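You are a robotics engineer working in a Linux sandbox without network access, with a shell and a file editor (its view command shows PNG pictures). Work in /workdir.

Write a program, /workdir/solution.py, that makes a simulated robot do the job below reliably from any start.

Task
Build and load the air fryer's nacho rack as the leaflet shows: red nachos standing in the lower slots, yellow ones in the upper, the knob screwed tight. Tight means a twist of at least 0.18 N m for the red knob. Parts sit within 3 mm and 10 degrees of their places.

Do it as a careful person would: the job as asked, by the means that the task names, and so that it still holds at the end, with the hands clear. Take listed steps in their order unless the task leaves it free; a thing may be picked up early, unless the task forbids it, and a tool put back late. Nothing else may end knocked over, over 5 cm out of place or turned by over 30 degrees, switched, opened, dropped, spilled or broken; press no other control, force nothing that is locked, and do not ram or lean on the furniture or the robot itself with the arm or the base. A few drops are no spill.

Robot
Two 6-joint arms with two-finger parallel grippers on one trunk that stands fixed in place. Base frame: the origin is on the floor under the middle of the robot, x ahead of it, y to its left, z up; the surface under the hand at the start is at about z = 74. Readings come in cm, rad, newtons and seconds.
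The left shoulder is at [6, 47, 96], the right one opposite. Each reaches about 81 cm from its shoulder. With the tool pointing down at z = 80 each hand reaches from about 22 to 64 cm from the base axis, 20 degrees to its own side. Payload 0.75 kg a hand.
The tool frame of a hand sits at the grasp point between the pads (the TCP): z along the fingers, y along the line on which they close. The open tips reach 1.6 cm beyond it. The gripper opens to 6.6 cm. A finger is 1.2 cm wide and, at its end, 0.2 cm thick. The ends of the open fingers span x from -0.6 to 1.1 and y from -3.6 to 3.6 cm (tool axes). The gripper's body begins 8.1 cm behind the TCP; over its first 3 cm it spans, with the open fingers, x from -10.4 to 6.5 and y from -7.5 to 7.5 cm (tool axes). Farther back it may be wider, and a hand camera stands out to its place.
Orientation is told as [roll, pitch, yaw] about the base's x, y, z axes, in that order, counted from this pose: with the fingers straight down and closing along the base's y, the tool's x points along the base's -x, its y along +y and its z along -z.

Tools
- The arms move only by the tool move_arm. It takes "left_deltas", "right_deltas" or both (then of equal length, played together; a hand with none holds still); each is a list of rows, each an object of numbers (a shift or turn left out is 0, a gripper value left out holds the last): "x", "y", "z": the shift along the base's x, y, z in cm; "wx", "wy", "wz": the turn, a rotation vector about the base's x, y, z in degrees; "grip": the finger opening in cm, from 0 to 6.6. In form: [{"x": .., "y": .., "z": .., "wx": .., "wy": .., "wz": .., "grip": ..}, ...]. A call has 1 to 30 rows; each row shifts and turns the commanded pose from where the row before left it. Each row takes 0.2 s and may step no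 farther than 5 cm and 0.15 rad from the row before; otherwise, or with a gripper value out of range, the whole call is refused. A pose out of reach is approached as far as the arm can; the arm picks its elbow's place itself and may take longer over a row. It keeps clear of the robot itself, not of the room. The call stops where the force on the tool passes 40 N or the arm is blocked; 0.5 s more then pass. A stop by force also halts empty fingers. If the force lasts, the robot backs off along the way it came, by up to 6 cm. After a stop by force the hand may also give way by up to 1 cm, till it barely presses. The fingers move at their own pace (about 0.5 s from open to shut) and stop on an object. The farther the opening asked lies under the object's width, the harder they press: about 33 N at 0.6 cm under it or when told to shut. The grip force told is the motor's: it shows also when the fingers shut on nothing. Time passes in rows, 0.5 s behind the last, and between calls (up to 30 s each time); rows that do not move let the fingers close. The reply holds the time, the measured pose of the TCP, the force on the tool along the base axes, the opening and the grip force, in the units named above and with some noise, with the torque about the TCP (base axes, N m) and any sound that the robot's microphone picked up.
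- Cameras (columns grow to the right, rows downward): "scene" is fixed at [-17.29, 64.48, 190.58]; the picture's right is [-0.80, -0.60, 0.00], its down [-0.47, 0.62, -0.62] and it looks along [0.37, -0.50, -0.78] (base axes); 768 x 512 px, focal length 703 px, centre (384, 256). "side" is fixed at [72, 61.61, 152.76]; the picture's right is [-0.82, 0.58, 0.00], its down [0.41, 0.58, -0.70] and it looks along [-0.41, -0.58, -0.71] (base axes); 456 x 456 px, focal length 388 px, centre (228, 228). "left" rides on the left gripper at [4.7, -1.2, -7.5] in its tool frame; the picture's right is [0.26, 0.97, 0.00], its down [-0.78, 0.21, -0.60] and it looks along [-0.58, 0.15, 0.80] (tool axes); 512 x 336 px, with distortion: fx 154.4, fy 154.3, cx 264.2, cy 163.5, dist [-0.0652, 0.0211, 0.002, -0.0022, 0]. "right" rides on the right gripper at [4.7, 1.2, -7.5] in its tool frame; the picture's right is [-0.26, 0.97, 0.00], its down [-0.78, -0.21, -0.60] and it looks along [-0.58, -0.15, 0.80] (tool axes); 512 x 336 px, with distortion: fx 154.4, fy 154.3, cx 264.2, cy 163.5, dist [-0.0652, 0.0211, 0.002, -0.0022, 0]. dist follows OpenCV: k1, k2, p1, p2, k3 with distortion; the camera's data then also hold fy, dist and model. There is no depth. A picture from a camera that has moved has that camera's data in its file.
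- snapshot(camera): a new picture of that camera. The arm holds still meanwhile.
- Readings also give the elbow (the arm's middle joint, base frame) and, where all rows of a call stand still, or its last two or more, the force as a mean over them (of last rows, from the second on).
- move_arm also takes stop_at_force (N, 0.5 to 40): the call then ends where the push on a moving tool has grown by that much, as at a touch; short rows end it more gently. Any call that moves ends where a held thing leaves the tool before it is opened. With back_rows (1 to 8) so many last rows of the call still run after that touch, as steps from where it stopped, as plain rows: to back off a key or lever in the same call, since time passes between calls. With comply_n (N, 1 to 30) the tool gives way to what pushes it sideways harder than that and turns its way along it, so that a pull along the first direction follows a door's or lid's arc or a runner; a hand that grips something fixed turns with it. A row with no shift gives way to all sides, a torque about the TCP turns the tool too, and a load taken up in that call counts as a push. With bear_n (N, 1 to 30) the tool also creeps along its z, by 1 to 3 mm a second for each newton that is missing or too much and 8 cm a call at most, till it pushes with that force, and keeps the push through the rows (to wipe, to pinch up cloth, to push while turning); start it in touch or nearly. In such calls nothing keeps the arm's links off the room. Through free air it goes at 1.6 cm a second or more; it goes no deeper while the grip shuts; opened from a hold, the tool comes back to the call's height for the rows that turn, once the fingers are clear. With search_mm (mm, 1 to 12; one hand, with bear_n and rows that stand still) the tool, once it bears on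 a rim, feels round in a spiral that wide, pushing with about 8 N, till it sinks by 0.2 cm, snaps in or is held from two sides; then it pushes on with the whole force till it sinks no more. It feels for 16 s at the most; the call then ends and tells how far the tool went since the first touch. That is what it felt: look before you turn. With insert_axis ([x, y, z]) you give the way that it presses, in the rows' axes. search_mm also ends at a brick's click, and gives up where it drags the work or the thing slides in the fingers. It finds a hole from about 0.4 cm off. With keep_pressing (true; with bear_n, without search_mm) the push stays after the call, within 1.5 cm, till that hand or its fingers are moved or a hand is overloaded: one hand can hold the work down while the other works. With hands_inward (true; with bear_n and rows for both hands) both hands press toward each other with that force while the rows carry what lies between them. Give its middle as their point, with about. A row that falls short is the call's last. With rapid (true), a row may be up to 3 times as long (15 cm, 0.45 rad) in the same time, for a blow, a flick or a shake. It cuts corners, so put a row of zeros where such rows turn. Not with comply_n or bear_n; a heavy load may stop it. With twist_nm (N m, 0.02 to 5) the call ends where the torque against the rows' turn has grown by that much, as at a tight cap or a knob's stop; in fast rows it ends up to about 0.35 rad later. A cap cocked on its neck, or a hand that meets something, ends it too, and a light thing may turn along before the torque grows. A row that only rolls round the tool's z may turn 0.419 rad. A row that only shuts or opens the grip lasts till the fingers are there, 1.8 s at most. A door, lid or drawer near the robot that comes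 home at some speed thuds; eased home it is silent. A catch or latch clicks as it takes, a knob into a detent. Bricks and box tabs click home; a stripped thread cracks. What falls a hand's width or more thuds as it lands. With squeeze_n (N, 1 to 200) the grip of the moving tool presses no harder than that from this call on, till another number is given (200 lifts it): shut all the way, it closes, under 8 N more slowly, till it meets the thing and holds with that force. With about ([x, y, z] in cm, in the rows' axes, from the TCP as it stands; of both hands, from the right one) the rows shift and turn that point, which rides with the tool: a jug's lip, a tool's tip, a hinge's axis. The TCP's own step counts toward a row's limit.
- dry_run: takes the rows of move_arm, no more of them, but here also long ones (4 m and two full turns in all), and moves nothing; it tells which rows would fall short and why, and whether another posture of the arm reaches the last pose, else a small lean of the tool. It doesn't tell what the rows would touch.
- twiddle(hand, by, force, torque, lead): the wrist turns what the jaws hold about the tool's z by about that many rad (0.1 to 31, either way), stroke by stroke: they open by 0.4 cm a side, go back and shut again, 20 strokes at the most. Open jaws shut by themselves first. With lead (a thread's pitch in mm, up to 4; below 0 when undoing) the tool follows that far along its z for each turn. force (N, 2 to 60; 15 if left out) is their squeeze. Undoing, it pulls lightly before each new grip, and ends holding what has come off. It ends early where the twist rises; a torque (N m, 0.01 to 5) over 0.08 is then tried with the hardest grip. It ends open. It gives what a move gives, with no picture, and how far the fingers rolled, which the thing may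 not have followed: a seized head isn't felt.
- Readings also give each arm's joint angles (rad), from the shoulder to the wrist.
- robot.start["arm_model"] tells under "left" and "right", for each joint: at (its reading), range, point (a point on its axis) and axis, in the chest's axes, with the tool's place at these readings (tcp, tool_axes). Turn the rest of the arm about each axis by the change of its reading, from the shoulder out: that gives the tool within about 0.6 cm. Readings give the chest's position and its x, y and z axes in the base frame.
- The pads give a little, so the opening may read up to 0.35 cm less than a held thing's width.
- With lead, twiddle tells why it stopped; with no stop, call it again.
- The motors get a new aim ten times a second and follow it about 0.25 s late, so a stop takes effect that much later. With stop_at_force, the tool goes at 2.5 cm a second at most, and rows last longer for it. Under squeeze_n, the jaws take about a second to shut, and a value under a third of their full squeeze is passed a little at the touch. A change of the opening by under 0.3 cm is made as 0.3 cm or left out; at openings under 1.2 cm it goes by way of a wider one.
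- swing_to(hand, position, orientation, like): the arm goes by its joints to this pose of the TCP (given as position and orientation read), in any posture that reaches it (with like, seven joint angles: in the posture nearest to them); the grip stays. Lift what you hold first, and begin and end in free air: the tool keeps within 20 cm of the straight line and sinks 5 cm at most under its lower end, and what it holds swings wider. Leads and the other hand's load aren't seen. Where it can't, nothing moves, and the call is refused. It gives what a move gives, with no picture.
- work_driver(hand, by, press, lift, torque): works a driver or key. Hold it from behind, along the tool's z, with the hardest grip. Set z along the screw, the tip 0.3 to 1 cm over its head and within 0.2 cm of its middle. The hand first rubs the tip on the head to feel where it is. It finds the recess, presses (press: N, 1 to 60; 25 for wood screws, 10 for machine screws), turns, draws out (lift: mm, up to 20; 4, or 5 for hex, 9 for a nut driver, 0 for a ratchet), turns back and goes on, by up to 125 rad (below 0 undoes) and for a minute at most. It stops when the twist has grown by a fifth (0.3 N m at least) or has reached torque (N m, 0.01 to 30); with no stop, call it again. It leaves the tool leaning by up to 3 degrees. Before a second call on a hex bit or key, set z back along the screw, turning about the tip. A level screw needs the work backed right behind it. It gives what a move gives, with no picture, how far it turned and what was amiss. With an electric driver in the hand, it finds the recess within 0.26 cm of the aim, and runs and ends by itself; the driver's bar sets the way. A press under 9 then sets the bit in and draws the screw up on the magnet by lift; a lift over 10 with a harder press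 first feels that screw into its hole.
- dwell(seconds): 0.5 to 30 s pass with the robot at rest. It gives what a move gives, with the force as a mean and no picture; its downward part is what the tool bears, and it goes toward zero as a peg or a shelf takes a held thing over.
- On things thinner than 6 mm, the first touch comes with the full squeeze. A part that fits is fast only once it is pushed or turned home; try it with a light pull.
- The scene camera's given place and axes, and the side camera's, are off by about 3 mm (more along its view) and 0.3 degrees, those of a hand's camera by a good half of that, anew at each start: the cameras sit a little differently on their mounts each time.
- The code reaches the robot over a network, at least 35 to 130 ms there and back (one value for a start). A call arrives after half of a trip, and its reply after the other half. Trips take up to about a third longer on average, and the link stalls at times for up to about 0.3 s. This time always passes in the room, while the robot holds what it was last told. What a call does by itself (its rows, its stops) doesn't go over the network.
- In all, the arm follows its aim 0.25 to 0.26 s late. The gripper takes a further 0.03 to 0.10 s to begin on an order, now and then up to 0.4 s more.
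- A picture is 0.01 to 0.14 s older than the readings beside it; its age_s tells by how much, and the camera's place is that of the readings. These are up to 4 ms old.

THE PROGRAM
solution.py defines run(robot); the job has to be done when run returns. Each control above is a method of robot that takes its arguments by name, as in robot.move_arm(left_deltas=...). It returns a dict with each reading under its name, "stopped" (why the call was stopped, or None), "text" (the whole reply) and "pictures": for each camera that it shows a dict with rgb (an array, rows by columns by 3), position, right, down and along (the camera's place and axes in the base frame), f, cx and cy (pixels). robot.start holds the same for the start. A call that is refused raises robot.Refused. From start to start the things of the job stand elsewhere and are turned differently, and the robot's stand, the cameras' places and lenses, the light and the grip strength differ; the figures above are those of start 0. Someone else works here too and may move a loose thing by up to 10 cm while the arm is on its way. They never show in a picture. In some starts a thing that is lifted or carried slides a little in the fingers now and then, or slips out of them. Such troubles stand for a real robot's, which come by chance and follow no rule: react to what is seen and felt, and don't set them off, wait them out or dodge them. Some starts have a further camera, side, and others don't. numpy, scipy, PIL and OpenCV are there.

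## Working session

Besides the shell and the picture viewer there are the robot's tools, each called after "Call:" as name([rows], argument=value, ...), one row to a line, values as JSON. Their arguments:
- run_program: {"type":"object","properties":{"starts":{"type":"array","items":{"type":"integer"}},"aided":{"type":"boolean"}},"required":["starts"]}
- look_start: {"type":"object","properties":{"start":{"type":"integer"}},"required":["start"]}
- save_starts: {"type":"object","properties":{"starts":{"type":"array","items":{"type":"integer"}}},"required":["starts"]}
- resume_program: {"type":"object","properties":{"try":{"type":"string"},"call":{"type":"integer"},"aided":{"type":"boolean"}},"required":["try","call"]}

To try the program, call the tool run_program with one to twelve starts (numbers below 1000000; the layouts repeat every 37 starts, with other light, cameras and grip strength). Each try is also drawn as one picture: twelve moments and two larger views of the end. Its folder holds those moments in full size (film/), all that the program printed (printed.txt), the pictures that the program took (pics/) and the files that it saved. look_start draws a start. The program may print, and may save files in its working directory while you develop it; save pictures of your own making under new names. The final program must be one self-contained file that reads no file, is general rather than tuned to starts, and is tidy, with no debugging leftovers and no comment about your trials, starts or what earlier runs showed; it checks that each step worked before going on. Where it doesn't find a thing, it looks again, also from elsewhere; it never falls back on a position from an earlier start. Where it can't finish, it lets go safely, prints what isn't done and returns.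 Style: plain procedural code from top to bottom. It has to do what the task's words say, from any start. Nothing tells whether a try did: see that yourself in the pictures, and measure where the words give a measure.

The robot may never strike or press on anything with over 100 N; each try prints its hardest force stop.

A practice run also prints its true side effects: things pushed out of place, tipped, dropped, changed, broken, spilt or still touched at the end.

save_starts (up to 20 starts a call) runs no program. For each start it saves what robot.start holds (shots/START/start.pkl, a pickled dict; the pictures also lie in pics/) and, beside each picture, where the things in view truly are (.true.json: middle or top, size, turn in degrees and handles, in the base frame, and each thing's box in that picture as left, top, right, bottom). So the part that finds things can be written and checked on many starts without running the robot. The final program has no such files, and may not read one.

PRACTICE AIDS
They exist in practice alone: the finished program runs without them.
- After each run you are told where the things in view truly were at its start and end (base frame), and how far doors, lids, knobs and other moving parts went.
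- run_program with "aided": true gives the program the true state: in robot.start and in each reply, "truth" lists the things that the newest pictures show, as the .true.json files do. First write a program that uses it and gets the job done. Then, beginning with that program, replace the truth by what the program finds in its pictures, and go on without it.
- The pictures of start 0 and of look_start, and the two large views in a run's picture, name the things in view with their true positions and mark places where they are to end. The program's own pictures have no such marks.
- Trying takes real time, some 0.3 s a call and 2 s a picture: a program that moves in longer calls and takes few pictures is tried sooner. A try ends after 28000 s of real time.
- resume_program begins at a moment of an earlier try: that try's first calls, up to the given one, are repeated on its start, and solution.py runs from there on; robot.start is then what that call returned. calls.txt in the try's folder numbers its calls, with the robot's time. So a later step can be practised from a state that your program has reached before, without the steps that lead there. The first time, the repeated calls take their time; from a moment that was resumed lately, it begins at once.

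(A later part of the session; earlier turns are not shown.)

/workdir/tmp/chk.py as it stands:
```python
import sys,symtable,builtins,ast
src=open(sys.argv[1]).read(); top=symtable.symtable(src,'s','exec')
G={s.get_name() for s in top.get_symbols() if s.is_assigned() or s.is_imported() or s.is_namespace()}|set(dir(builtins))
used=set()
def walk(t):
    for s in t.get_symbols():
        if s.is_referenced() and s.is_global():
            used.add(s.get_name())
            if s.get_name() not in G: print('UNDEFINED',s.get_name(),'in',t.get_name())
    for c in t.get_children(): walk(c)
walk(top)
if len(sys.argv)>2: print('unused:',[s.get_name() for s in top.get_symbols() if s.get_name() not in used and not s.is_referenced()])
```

View /workdir/tmp/a.png

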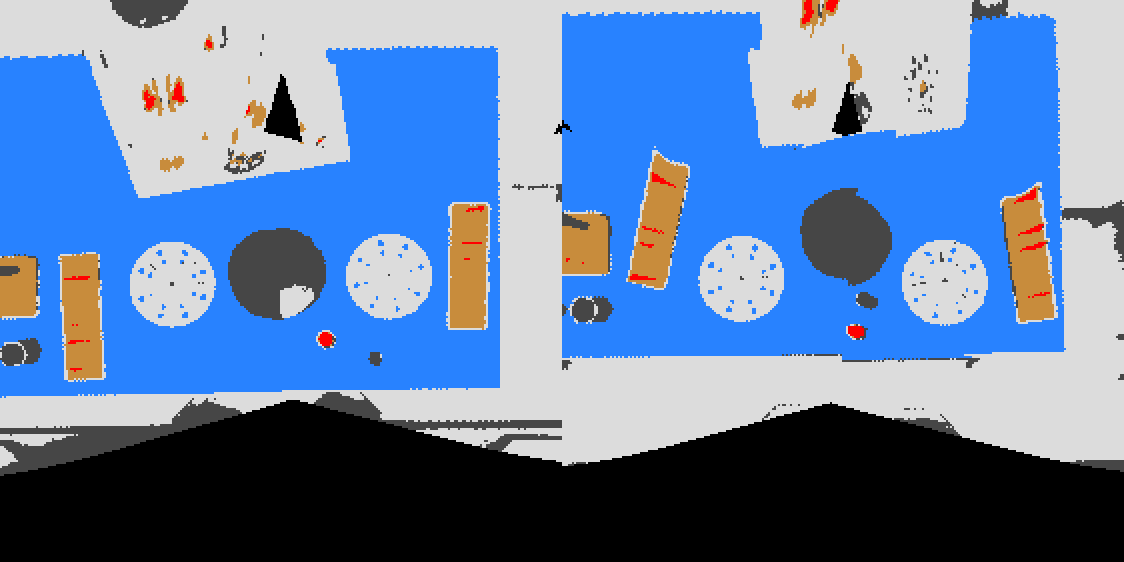

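```bash
cd /workdir && ls -la . src tmp && cat mk.sh && cat src/a_arm.py
```

```text
.:
total 80
drwxr-xr-x  8 agent agent  4096 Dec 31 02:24 .
drwxr-xr-x 22 root  root   4096 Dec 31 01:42 ..
-rw-r--r--  1 agent agent  2238 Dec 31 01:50 dev_base.py
-rwxr-xr-x  1 agent agent   306 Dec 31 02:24 mk.sh
drwxr-xr-x  2 agent agent  4096 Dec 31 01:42 pics
drwxr-xr-x 20 agent agent  4096 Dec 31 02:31 runs
drwxr-xr-x 39 agent agent  4096 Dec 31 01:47 shots
-rw-r--r--  1 agent agent 33068 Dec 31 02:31 solution.py
drwxr-xr-x  2 agent agent  4096 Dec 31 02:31 src
drwxr-xr-x  3 agent agent  4096 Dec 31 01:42 start0
drwxr-xr-x  2 agent agent  4096 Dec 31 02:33 tmp

src:
total 52
drwxr-xr-x 2 agent agent  4096 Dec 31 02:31 .
drwxr-xr-x 8 agent agent  4096 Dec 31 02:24 ..
-rw-r--r-- 1 agent agent  7483 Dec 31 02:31 a_arm.py
-rw-r--r-- 1 agent agent 12358 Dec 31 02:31 b_see.py
-rw-r--r-- 1 agent agent  1699 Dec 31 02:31 c_cal.py
-rw-r--r-- 1 agent agent  8990 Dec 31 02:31 d_find.py
-rw-r--r-- 1 agent agent  2253 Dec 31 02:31 dev.py

tmp:
total 94900
drwxr-xr-x 2 agent agent     4096 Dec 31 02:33 .
drwxr-xr-x 8 agent agent     4096 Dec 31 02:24 ..
-rw-r--r-- 1 agent agent    40058 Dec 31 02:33 a.png
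-rw-r--r-- 1 agent agent     1572 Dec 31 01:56 an1.py
-rw-r--r-- 1 agent agent     1311 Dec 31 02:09 an10.py
-rw-r--r-- 1 agent agent      242 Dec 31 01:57 an2.py
-rw-r--r-- 1 agent agent      794 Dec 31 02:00 an3.py
-rw-r--r-- 1 agent agent     1882 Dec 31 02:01 an4.py
-rw-r--r-- 1 agent agent     2198 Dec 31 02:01 an5.py
-rw-r--r-- 1 agent agent      853 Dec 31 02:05 an6.py
-rw-r--r-- 1 agent agent      999 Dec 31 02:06 an7.py
-rw-r--r-- 1 agent agent     1234 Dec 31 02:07 an8.py
-rw-r--r-- 1 agent agent      817 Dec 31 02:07 an9.py
-rw-r--r-- 1 agent agent   447758 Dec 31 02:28 b.png
-rw-r--r-- 1 agent agent     1322 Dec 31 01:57 cam.py
-rw-r--r-- 1 agent agent      629 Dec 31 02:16 chk.py
-rw-r--r-- 1 agent agent     2118 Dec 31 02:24 e1.py
-rw-r--r-- 1 agent agent      285 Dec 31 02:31 e2.py
-rw-r--r-- 1 agent agent 54861734 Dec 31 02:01 fits.pkl
-rw-r--r-- 1 agent agent     1458 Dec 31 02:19 fr.py
-rw-r--r-- 1 agent agent      591 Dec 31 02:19 fr2.py
-rw-r--r-- 1 agent agent 41673987 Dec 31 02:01 good.pkl
-rw-r--r-- 1 agent agent     1092 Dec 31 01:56 kin.py
-rw-r--r-- 1 agent agent     1021 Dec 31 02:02 kin_part.py
-rw-r--r-- 1 agent agent     1308 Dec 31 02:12 lay.py
-rw-r--r-- 1 agent agent     2777 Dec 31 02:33 lib.py
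-rw-r--r-- 1 agent agent      951 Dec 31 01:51 mont.py
-rw-r--r-- 1 agent agent      977 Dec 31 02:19 plt.py
-rw-r--r-- 1 agent agent     2577 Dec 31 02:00 rk.py
-rw-r--r-- 1 agent agent      763 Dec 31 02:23 t1.py
-rw-r--r-- 1 agent agent     1285 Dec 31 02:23 t2.py
-rw-r--r-- 1 agent agent      498 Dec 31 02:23 t3.py
-rw-r--r-- 1 agent agent      329 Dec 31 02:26 t4.py
-rw-r--r-- 1 agent agent     1439 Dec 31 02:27 t5.py
-rw-r--r-- 1 agent agent     1969 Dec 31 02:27 t6.py
-rw-r--r-- 1 agent agent     1003 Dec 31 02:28 t7.py
-rw-r--r-- 1 agent agent      444 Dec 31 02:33 t8.py
-rw-r--r-- 1 agent agent      321 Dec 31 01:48 v1.py
-rw-r--r-- 1 agent agent     1108 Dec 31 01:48 v2.py
#!/bin/bash
# usage: mk.sh experiment.py  (dev build)  |  mk.sh  (final build)
cd /workdir
if [ -n "$1" ]; then cat src/[a-z]_*.py | sed 's/^def run(robot)/def real_run(robot)/' | cat - src/dev.py "$@" > solution.py
else cat src/[a-z]_*.py | grep -v '#DEV' > solution.py; fi
python3 tmp/chk.py solution.py
from types import SimpleNamespace

import cv2
import numpy as np
from scipy.ndimage import gaussian_filter, map_coordinates
from scipy.optimize import least_squares
from scipy.spatial.transform import Rotation

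# Lengths are in cm, angles in rad, poses are 4 x 4 matrices in the base frame.
DEG = np.pi / 180
UPPER_ARM, FOREARM, HAND = 30.585, 30.0, 19.98
REACH = 58.6
WIDE = 6.6
DOWN = np.diag([-1.0, 1.0, -1.0, 1.0])

job = SimpleNamespace()


# ---------------------------------------------------------------- geometry

def shift(x=0.0, y=0.0, z=0.0):
    pose = np.eye(4)
    pose[:3, 3] = x, y, z
    return pose


def turn(x=0.0, y=0.0, z=0.0):
    pose = np.eye(4)
    pose[:3, :3] = cv2.Rodrigues(np.array([x, y, z], float))[0]
    return pose


def placed(x, y, z, yaw=0.0):
    return shift(x, y, z) @ turn(z=yaw)


def nudge(six):
    return shift(*six[:3]) @ turn(*six[3:])


def turn_of(pose):
    return Rotation.from_matrix(pose[:3, :3]).as_rotvec()


def gap(a, b):
    """Shift and turn from pose a to pose b, along the base's axes."""
    return np.r_[b[:3, 3] - a[:3, 3], turn_of(b @ inv(a))]


def inv(pose):
    return np.linalg.inv(pose)


def apply(pose, points):
    return np.asarray(points, float) @ pose[:3, :3].T + pose[:3, 3]


def yaw_of(pose):
    return np.arctan2(-pose[0, 1], pose[1, 1])


def wrap(angle, period=2 * np.pi):
    return (angle + period / 2) % period - period / 2


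def apart(a, b):
    return np.hypot(a[0] - b[0], a[1] - b[1])


def bearing(a, b):
    return np.arctan2(b[1] - a[1], b[0] - a[0])


def heading(angle):
    return np.array([np.cos(angle), np.sin(angle), 0.0])


def tool_at(point, yaw, lean=0.0):
    """Fingers down at the point, the camera looking along yaw, the tips leaning that way."""
    return placed(*point, yaw) @ turn(y=-lean) @ DOWN


# ---------------------------------------------------------------- the arms

def forward(arm, q):
    return (shift(*arm.shoulder) @ turn(z=q[0]) @ turn(y=q[1]) @ shift(z=UPPER_ARM) @ turn(y=q[2])
            @ shift(z=FOREARM) @ turn(z=q[3]) @ turn(y=q[4]) @ turn(z=q[5]) @ shift(z=HAND))


def wrist(arm, pose):
    return pose[:3, 3] - HAND * pose[:3, 2] - arm.shoulder


def inverse(arm, pose):
    w = wrist(arm, pose)
    waist = np.arctan2(w[1], w[0])
    elbow = np.arccos(np.clip((w @ w - UPPER_ARM ** 2 - FOREARM ** 2) / (2 * UPPER_ARM * FOREARM), -1, 0.96))
    lift = np.arctan2(np.hypot(w[0], w[1]), w[2]) - np.arctan2(FOREARM * np.sin(elbow),
                                                              UPPER_ARM + FOREARM * np.cos(elbow))
    m = (turn(z=waist) @ turn(y=lift + elbow)).T[:3, :3] @ pose[:3, :3]
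    return np.array([waist, lift, elbow, np.arctan2(m[1, 2], m[0, 2]), np.arccos(m[2, 2]),
                     np.arctan2(m[2, 1], -m[2, 0])])


def reaches(arm, pose):
    return np.linalg.norm(wrist(arm, pose)) <= REACH


def read_pose(arm, reply):
    pose = shift(*reply[arm.side + "_position"])
    pose[:3, :3] = Rotation.from_euler("xyz", reply[arm.side + "_orientation"]).as_matrix()
    return pose @ DOWN


def take(reply):
    for arm in job.arms:
        arm.q = inverse(arm, read_pose(arm, reply))
        arm.opening = reply[arm.side + "_opening"]
        arm.force = np.array(reply[arm.side + "_contact_force"], float)
    return reply


def where(arm):
    """The true pose of the tool: the readings, corrected by the calibration."""
    return forward(arm, arm.q + arm.offsets)


def aim(arm, q, play):
    """The command that holds the joints at q; each joint trails it by its band of friction."""
    stretch = UPPER_ARM * np.sin(q[1]) + FOREARM * np.sin(q[1] + q[2])
    band = np.array([2.2, 9.0 + 0.15 * stretch, 4.5, 3.5, 3.5, 2.2]) / 1000
    return forward(arm, q + play * band)


def drive(arm, poses, rest=0, **options):
    """Lead the tool through true poses, one for each row. Returns why it stopped, if it did."""
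    q, play, rows = arm.q, arm.play, []
    for pose in poses:
        goal = inverse(arm, pose) - arm.offsets
        after = np.clip(play + (goal - q) / 0.0008, -1, 1)
        if goal[4] < 0.25 or abs(goal[3]) > 1.9 or abs(goal[5]) > 3.0 or goal[2] < 0.33: print('POSTURE', DEV.n, goal / DEG) #DEV
        step = gap(aim(arm, q, play), aim(arm, goal, after))
        parts = int(max(np.linalg.norm(step[:3]) / 4.9, np.linalg.norm(step[3:]) / 0.145)) + 1
        values = np.r_[step[:3], step[3:] / DEG] / parts
        rows += [dict(zip(("x", "y", "z", "wx", "wy", "wz"), values.tolist()))] * parts
        q, play = goal, after
    rows += [{}] * rest
    before = arm.q, arm.play #DEV
    arm.play = play
    for first in range(0, len(rows), 30):
        reply = take(job.robot.move_arm(**{arm.side + "_deltas": rows[first:first + 30]}, **options))
        if reply["stopped"]:
            print('STOPPED', DEV.n, reply['stopped']) #DEV
            return reply["stopped"]
    DEV.drives.append((DEV.n, arm.side, *before, q, play, arm.q, len(poses), rest)) #DEV
    return None


def line(arm, start, end, speed):
    """Poses along a straight line, easing in and out; the wrist never rolls through its stop."""
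    ends = []
    for pose in (start, end):
        facing = bearing(arm.shoulder, pose[:3, 3])
        yaw = facing + wrap(yaw_of(pose) - facing)
        ends.append(np.r_[pose[:3, 3], yaw, turn_of(turn(z=-yaw) @ pose @ DOWN)])
    change = ends[1] - ends[0]
    length = max(np.linalg.norm(change[:3]), 22 * np.linalg.norm(change[3:]))
    count = int(length / (0.2 * speed) * 1.3) + 1
    t = np.arange(1, count + 1) / count
    return [placed(*v[:4]) @ turn(*v[4:]) @ DOWN
            for v in ends[0] + np.outer(t - 0.1 * np.sin(2 * np.pi * t), change)]


def glide(arm, *stops, speed=16.0, **options):
    poses = [where(arm)]
    for stop in stops:
        poses += line(arm, poses[-1], stop, speed)
    return drive(arm, poses[1:], **options)


def settle(arm, pose, within=0.06):
    """Correct the tool's place until the readings agree with the pose."""
    for _ in range(6):
        error = gap(where(arm), pose)
        if np.hypot(*error[:2]) < within and abs(error[2]) < 2.5 * within and max(abs(error[3:])) < 0.2 * within:
            return True
        glide(arm, pose, speed=8.0, rest=1)
    return False


def lower(arm, pose, step=0.5, push=0.8):
    """Go straight down to the pose in short, corrected steps. Returns how far above it something held the tool."""
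    held = 0.0
    left = where(arm)[2, 3] - pose[2, 3]
    for _ in range(40):
        if left < 0.07 or held > push:
            break
        ask = min(step, left)
        glide(arm, shift(z=left - ask) @ pose, speed=5.0)
        gone = left - (where(arm)[2, 3] - pose[2, 3])
        left -= gone
        held = held + ask - gone if gone < 0.4 * ask else 0.0
        if VERBOSE: print('  lower', DEV.n, err(arm, pose), arm.force, arm.opening) #DEV
    return left


def grip(arm, opening, **options):
    """Open or shut the fingers and return the opening that they reach."""
    take(job.robot.move_arm(**{arm.side + "_deltas": [{"grip": float(opening)}]}, **options))
    return arm.opening


def new_arm(side, start):
    shoulder = np.add(start["chest position"], start["arm_model"][side]["point"][1])
    arm = SimpleNamespace(side=side, shoulder=shoulder, offsets=np.zeros(6), play=np.zeros(6),
                          tint=table_tint(start["pictures"][side]))
    arm.mount = inv(read_pose(arm, start)) @ camera_pose(start["pictures"][side])
    arm.lens = arm.mount
    return arm
```

```bash
cd /workdir && cat src/b_see.py src/c_cal.py
```

```text
# ---------------------------------------------------------------- pictures

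UNSEEN, BLUE, WOOD, RED, DARK, GREY = range(6)
CELL = 0.4
TABLE_COLOUR = np.array([128.0, 147.0, 168.0])
FINGER = np.array([(x, y, z) for x, z, thick in ((0.75, 1.7, 0.4), (-0.7, 1.7, 0.4), (1.1, -0.5, 1.2), (1.7, -3.0, 3.4),
                                                  (2.2, -6.0, 3.6), (-2.2, -6.5, 3.6)) for y in (-0.03, thick)])


def camera_pose(picture):
    pose = shift(*picture["position"])
    pose[:3, :3] = Rotation.from_matrix(np.array([picture[k] for k in ("right", "down", "along")]).T).as_matrix()
    return pose


def project(view, points):
    local = apply(inv(view.pose), points)
    depth = np.maximum(local[..., 2], 0.05)
    x, y = np.clip(local[..., 0] / depth, -3, 3), np.clip(local[..., 1] / depth, -3, 3)
    k1, k2, p1, p2, k3 = view.dist
    r = x * x + y * y
    g = 1 + r * (k1 + r * (k2 + r * k3))
    x, y = x * g + 2 * p1 * x * y + p2 * (r + 2 * x * x), y * g + p1 * (r + 2 * y * y) + 2 * p2 * x * y
    return np.stack([x, y], -1) * view.focal + view.centre


def outline(view, body, spacing=2.5):
    """Points round the silhouette of a convex body, and the silhouette's direction at each."""
    local = apply(inv(view.pose), body)
    flat = local[:, :2] / np.maximum(local[:, 2:], 0.05)
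    corners = body[cv2.convexHull(flat.astype(np.float32), returnPoints=False).ravel()]
    sides = np.roll(corners, -1, 0) - corners
    pixels = project(view, corners)
    run = np.r_[0, np.cumsum(np.linalg.norm(np.roll(pixels, -1, 0) - pixels, axis=1) + 1e-9)]
    count = int(np.clip(run[-1] / spacing, 10, 240))
    at = np.interp((np.arange(count) + 0.5) / count * run[-1], run, np.arange(len(run)))
    k = at.astype(int)
    return corners[k] + sides[k] * (at - k)[:, None], sides[k] / np.linalg.norm(sides[k], axis=1)[:, None]


def cover(view, body):
    """The pixels that a convex body hides."""
    mask = np.zeros(view.rgb.shape[:2], np.uint8)
    cv2.fillPoly(mask, [np.rint(project(view, outline(view, body)[0])).astype(np.int32)], 1)
    return mask > 0


def grow(mask, cells):
    size = 2 * cells + 1
    return cv2.dilate(mask.astype(np.uint8), cv2.getStructuringElement(cv2.MORPH_ELLIPSE, (size, size))) > 0


def table_tint(picture):
    """The gains that give the table, the bluest large thing in the picture, its usual colour."""
    rgb = cv2.GaussianBlur(np.asarray(picture["rgb"], np.float32), (0, 0), 2).reshape(-1, 3)
    rgb = rgb[rgb[:, 1] > 85]
    blueness = np.log(rgb[:, 2] + 1) - np.log(rgb[:, 0] + 1)
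    return TABLE_COLOUR / np.median(rgb[blueness > np.percentile(blueness, 96) - 0.1], 0)


def make_view(arm, picture):
    """A picture of a hand's camera, with balanced colours and the camera's true pose."""
    rgb = np.asarray(picture["rgb"])
    view = SimpleNamespace(rgb=(rgb * arm.tint).astype(np.float32), dist=picture.get("dist", np.zeros(5)),
                           focal=np.array([picture["f"], picture.get("fy", picture["f"])]),
                           centre=np.array([picture["cx"], picture["cy"]]) - 0.5,
                           q=inverse(arm, camera_pose(picture) @ inv(arm.mount)))
    view.tool = forward(arm, view.q + arm.offsets)
    view.pose = view.tool @ arm.lens
    fingers = [cover(view, apply(view.tool, (FINGER + (0, arm.opening / 2, 0)) * (1, side, 1))) for side in (-1, 1)]
    view.clear = ~grow(fingers[0] | fingers[1], 2)
    return view


def look(arm):
    return make_view(arm, job.robot.snapshot(camera=arm.side)["pictures"][arm.side])


def labels(view):
    """The kind of colour of each pixel."""
    r, g, b = np.moveaxis(cv2.GaussianBlur(view.rgb, (0, 0), 0.7), 2, 0)
    warm = r - b > 12 + 0.2 * r
    return np.select([~view.clear, warm & (r > 1.75 * g), warm, g < 80, b - r > 8 + 0.09 * g, g < 95],
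                     [UNSEEN, RED, WOOD, DARK, BLUE, DARK], GREY).astype(np.uint8)


def sample(view, image, points):
    """The image's values at points of the room; NaN where the camera does not see them."""
    pixels = project(view, points).astype(np.float32)
    values = cv2.remap(np.where(view.clear, image, np.nan).astype(np.float32), pixels[..., 0], pixels[..., 1],
                       cv2.INTER_LINEAR, borderValue=np.nan)
    return np.where(apply(inv(view.pose), points)[..., 2] > 0.5, values, np.nan)


def grid(middle, half, cell, z):
    steps = np.arange(-round(half / cell), round(half / cell) + 1) * cell
    return np.stack(np.broadcast_arrays(middle[0] + steps[:, None], middle[1] + steps, z), -1)


def find_edges(view, image, bodies, width):
    """Where the image rises most steeply on the way out of each body, near its silhouette."""
    points, along = map(np.concatenate, zip(*[outline(view, body) for body in bodies]))
    pixels = project(view, points)
    normals = (project(view, points + 0.01 * along) - pixels)[:, ::-1] * (1, -1)
    normals /= np.linalg.norm(normals, axis=1)[:, None] + 1e-12
    steps = np.arange(-width - 1.5, width + 1.51, 0.25)
    probes = pixels[:, None] + normals[:, None] * steps[:, None]
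    profile = map_coordinates(image, [probes[..., 1], probes[..., 0]], order=1, cval=np.nan)
    seen = np.isfinite(profile).all(1)
    rise = np.nan_to_num(profile[:, 8:] - profile[:, :-8])
    steps = steps[4:-4]
    k = 2 + (rise * np.exp(-0.3 * (steps / width) ** 2))[:, 2:-2].argmax(1)
    before, peak, after = (rise[np.arange(len(k)), k + d] for d in (-2, 0, 2))
    found = seen & (peak > 7) & (peak >= np.maximum(before, after))
    offset = steps[k] + 0.25 * (before - after) / np.minimum(before - 2 * peak + after, -1e-6)
    return points[found], (pixels + normals * offset[:, None])[found], normals[found], seen.sum()


def fit(views, paint, bodies, pose, spread, widths=(6, 3, 2, 1.5)):
    """Fit a thing's pose to its edges in the views.

    paint(view) gives an image that is lower inside the bodies than outside, NaN where it must not
    be used. spread says how far the pose may be off, along and about the thing's own axes.
    Returns the pose, the share of the visible outline that lies on edges, and how many points do.
    """
    images = [np.where(view.clear, gaussian_filter(paint(view), 0.6), np.nan) for view in views]
    spread, change = np.array(spread, float), np.zeros(6)
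    for width in widths:
        now = pose @ nudge(change * spread)
        edges = [find_edges(view, image, [apply(now, body) for body in bodies], width)
                 for view, image in zip(views, images)]

        def misses(x):
            moved = pose @ nudge(x * spread) @ inv(now)
            return np.concatenate([((project(view, apply(moved, points)) - pixels) * normals).sum(1)
                                   for view, (points, pixels, normals, _) in zip(views, edges)])

        for _ in range(5):
            miss = misses(change)
            slope = np.array([misses(change + 1e-4 * e) - miss for e in np.eye(6)]).T / 1e-4
            weight = 1 / (1 + (miss / (0.25 * width)) ** 2) / (0.5 * width) ** 2
            change -= np.linalg.solve(slope.T * weight @ slope + np.eye(6), slope.T @ (weight * miss) + change)
    good = int((abs(misses(change)) < 0.7).sum())
    return pose @ nudge(change * spread), good / max(sum(edge[3] for edge in edges), 1), good


def ring(radius, z, count=40, x=0.0, y=0.0):
    angles = np.arange(count) * 2 * np.pi / count
    return np.c_[x + radius * np.cos(angles), y + radius * np.sin(angles), np.full(count, z)]


def top_view(views, middle, half, z):
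    """Colour kinds on a level plane, each cell taken from the camera most nearly above it."""
    points = grid(middle, half, CELL, z)
    kinds, nearest = np.zeros(points.shape[:2], np.uint8), np.full(points.shape[:2], np.inf)
    for view in views:
        pixels = project(view, points).astype(np.float32)
        seen = cv2.remap(labels(view), pixels[..., 0], pixels[..., 1], cv2.INTER_NEAREST)
        distance = apart(points.T, view.pose[:3, 3]).T
        better = (seen != UNSEEN) & (distance < nearest) & (apply(inv(view.pose), points)[..., 2] > 0.5)
        kinds[better], nearest[better] = seen[better], distance[better]
    return points, kinds


def stand_out(kinds, wanted, outside):
    """For each cell, how well a shape there has the wanted colours and bare table round it.

    outside holds the distance from the shape's rim for the cells round its middle, below 0 within it.
    """
    means = []
    for part, mask in ((outside < 0, np.isin(kinds, wanted)), ((outside > 0.3) & (outside < 2), kinds > BLUE)):
        kernel = (part / part.sum()).astype(np.float32)
        share, total = (cv2.filter2D(m.astype(np.float32), -1, kernel, borderType=cv2.BORDER_CONSTANT)
                        for m in (kinds != UNSEEN, mask))
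        means.append(np.where(share > 0.35, total / np.maximum(share, 0.35), np.nan))
    return np.nan_to_num(means[0] - 0.7 * means[1])


def find_discs(views, colour, radius, z, near, within):
    """The places near a point where a disc of that colour stands out from the table, best first."""
    points, kinds = top_view(views, near, within + radius + 2, z)
    score = stand_out(kinds, [colour], np.hypot(*grid((0, 0), radius + 2, CELL, 0).T[:2]) - radius)
    score *= apart(points.T, near).T <= within
    found = []
    while score.max() > 0.33 and len(found) < 6:
        found.append(points[np.unravel_index(score.argmax(), score.shape)])
        score *= apart(points.T, found[-1]).T > radius + 2
    return found


# ---------------------------------------------------------------- the racks

LEVEL = (1, 1, 0.06, 0.002, 0.002, 0.3)
PLATE = 0.27
HOLE_PLACES = [(r * np.cos(a), r * np.sin(a), size) for r, size in ((6.8, 0.733), (4.8, 0.575))
               for a in (22.5 + 45 * np.arange(8)) * DEG]
HOLES = [ring(size, 0, 16, x, y) for x, y, size in HOLE_PLACES]


def rack_paint(view):
    return view.rgb[..., 0]


def match_holes(view, pose, within):
    """The shift and turn in its plane that best lay a rack's holes on dark spots."""
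    cell = 0.15
    points = grid((0, 0), within + 7.5, cell, 0)
    image = sample(view, np.log(rack_paint(view) + 20), apply(pose, points))
    seen = np.isfinite(image)

    def blur(size):
        return gaussian_filter(np.nan_to_num(image), size / cell) / (gaussian_filter(seen * 1.0, size / cell) + 1e-6)

    spots = np.clip(blur(0.75) - blur(0.3), -0.1, 0.1) * seen
    middle, span = len(points) // 2, int(within / cell)
    best = (-np.inf, pose)
    for yaw in np.arange(-22.5, 22.5, 1.5) * DEG:
        cells = middle + np.rint(apply(turn(z=yaw), HOLE_PLACES)[:, :2] / cell).astype(int)
        score = sum(spots[i - span:i + span + 1, j - span:j + span + 1] for i, j in cells)
        i, j = np.unravel_index(score.argmax(), score.shape)
        if score[i, j] > best[0]:
            best = score[i, j], pose @ placed((i - span) * cell, (j - span) * cell, 0, yaw)
    return best[1]


def see_loose_rack(view, near, within, spread=LEVEL):
    """A rack that lies on the table within some distance of a place, or None."""
    for middle in find_discs([view], GREY, 8.4, job.table + 0.5, near, within)[:2]:
        guess = match_holes(view, shift(middle[0], middle[1], job.table + PLATE), 1.2)
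        pose, share, count = fit([view], rack_paint, HOLES, guess, spread, (4, 3, 2, 1.5))
        if share > 0.55 and count > 50:
            return pose
    return None


def solve_calibration(arm, sights):
    """Fit the joints' offsets and the camera's seat so that all views show the rack in one place."""
    last = forward(arm, sights[-1][0] + arm.offsets) @ arm.lens @ sights[-1][1]
    doubt = np.r_[0.012, 0.015, 0.015, 0.06, 0.06, 0.06, [0.15] * 3, [0.004] * 3, 5, 5, 0.1, 1]

    def rack(x):
        return placed(last[0, 3] + x[12], last[1, 3] + x[13], job.table + PLATE + x[14], yaw_of(last) + x[15])

    def errors(x):
        rows = np.array([gap(rack(x), forward(arm, q + x[:6]) @ arm.mount @ nudge(x[6:12]) @ seen)
                         for q, seen in sights])
        rows[:, 5] = wrap(rows[:, 5], 45 * DEG)
        return rows / (0.04, 0.04, 0.05, 0.004, 0.004, 0.002)

    x = doubt * least_squares(lambda u: np.r_[errors(u * doubt).ravel(), u], np.r_[arm.offsets, [0] * 10] / doubt,
                              loss="soft_l1", f_scale=2).x
    arm.offsets, arm.lens = x[:6], arm.mount @ nudge(x[6:12])
    return rack(x), abs(errors(x)).max()


def vantage(arm, target, distance, yaw=None, lean=0.0):
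    """A pose within reach from which the camera sees the target, clear of the fingers."""
    facing = bearing(arm.shoulder, target)
    yaw = facing if yaw is None else yaw
    back = shift(0.22 * distance - 4.7, 0, 7.5 - distance)
    while abs(wrap(yaw - facing)) < 40 * DEG and lean < 45 * DEG and not reaches(arm, tool_at(target, yaw, lean) @ back):
        lean += 2 * DEG
    pose = tool_at(target, yaw, lean) @ back
    while not reaches(arm, pose):
        pose = shift(*-0.5 * heading(facing)) @ pose
    return pose


CALIBRATION_VIEWS = ((0, 0, 24), (45, 0, 20), (85, 28, 19), (95, 0, 16), (15, 0, 15), (-40, 0, 18), (-85, 28, 19),
                     (-95, 0, 21), (-10, 0, 19))


def calibrate(arm, rack):
    """Look at a rack from many sides, to learn where the hand truly is. Returns the rack's pose."""
    sights = []
    for k in range(3 * len(CALIBRATION_VIEWS)):
        yaw, lean, distance = CALIBRATION_VIEWS[k % len(CALIBRATION_VIEWS)]
        middle = rack[:3, 3]
        glide(arm, vantage(arm, middle, distance, bearing(arm.shoulder, middle) + yaw * DEG, lean * DEG), rest=1)
        view = look(arm)
        seen = see_loose_rack(view, middle, 13, (1, 1, 1, 0.08, 0.08, 0.05))
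        if seen is None:
            continue
        sights.append((view.q, inv(view.pose) @ seen))
        rack, worst = solve_calibration(arm, sights)
        if worst > 2.5: print('cal', k, six(seen), worst) #DEV
        while worst > 6 and len(sights) > 1:
            sights.pop(0)
            rack, worst = solve_calibration(arm, sights)
        if len(sights) == len(CALIBRATION_VIEWS):
            return rack
    return None
```

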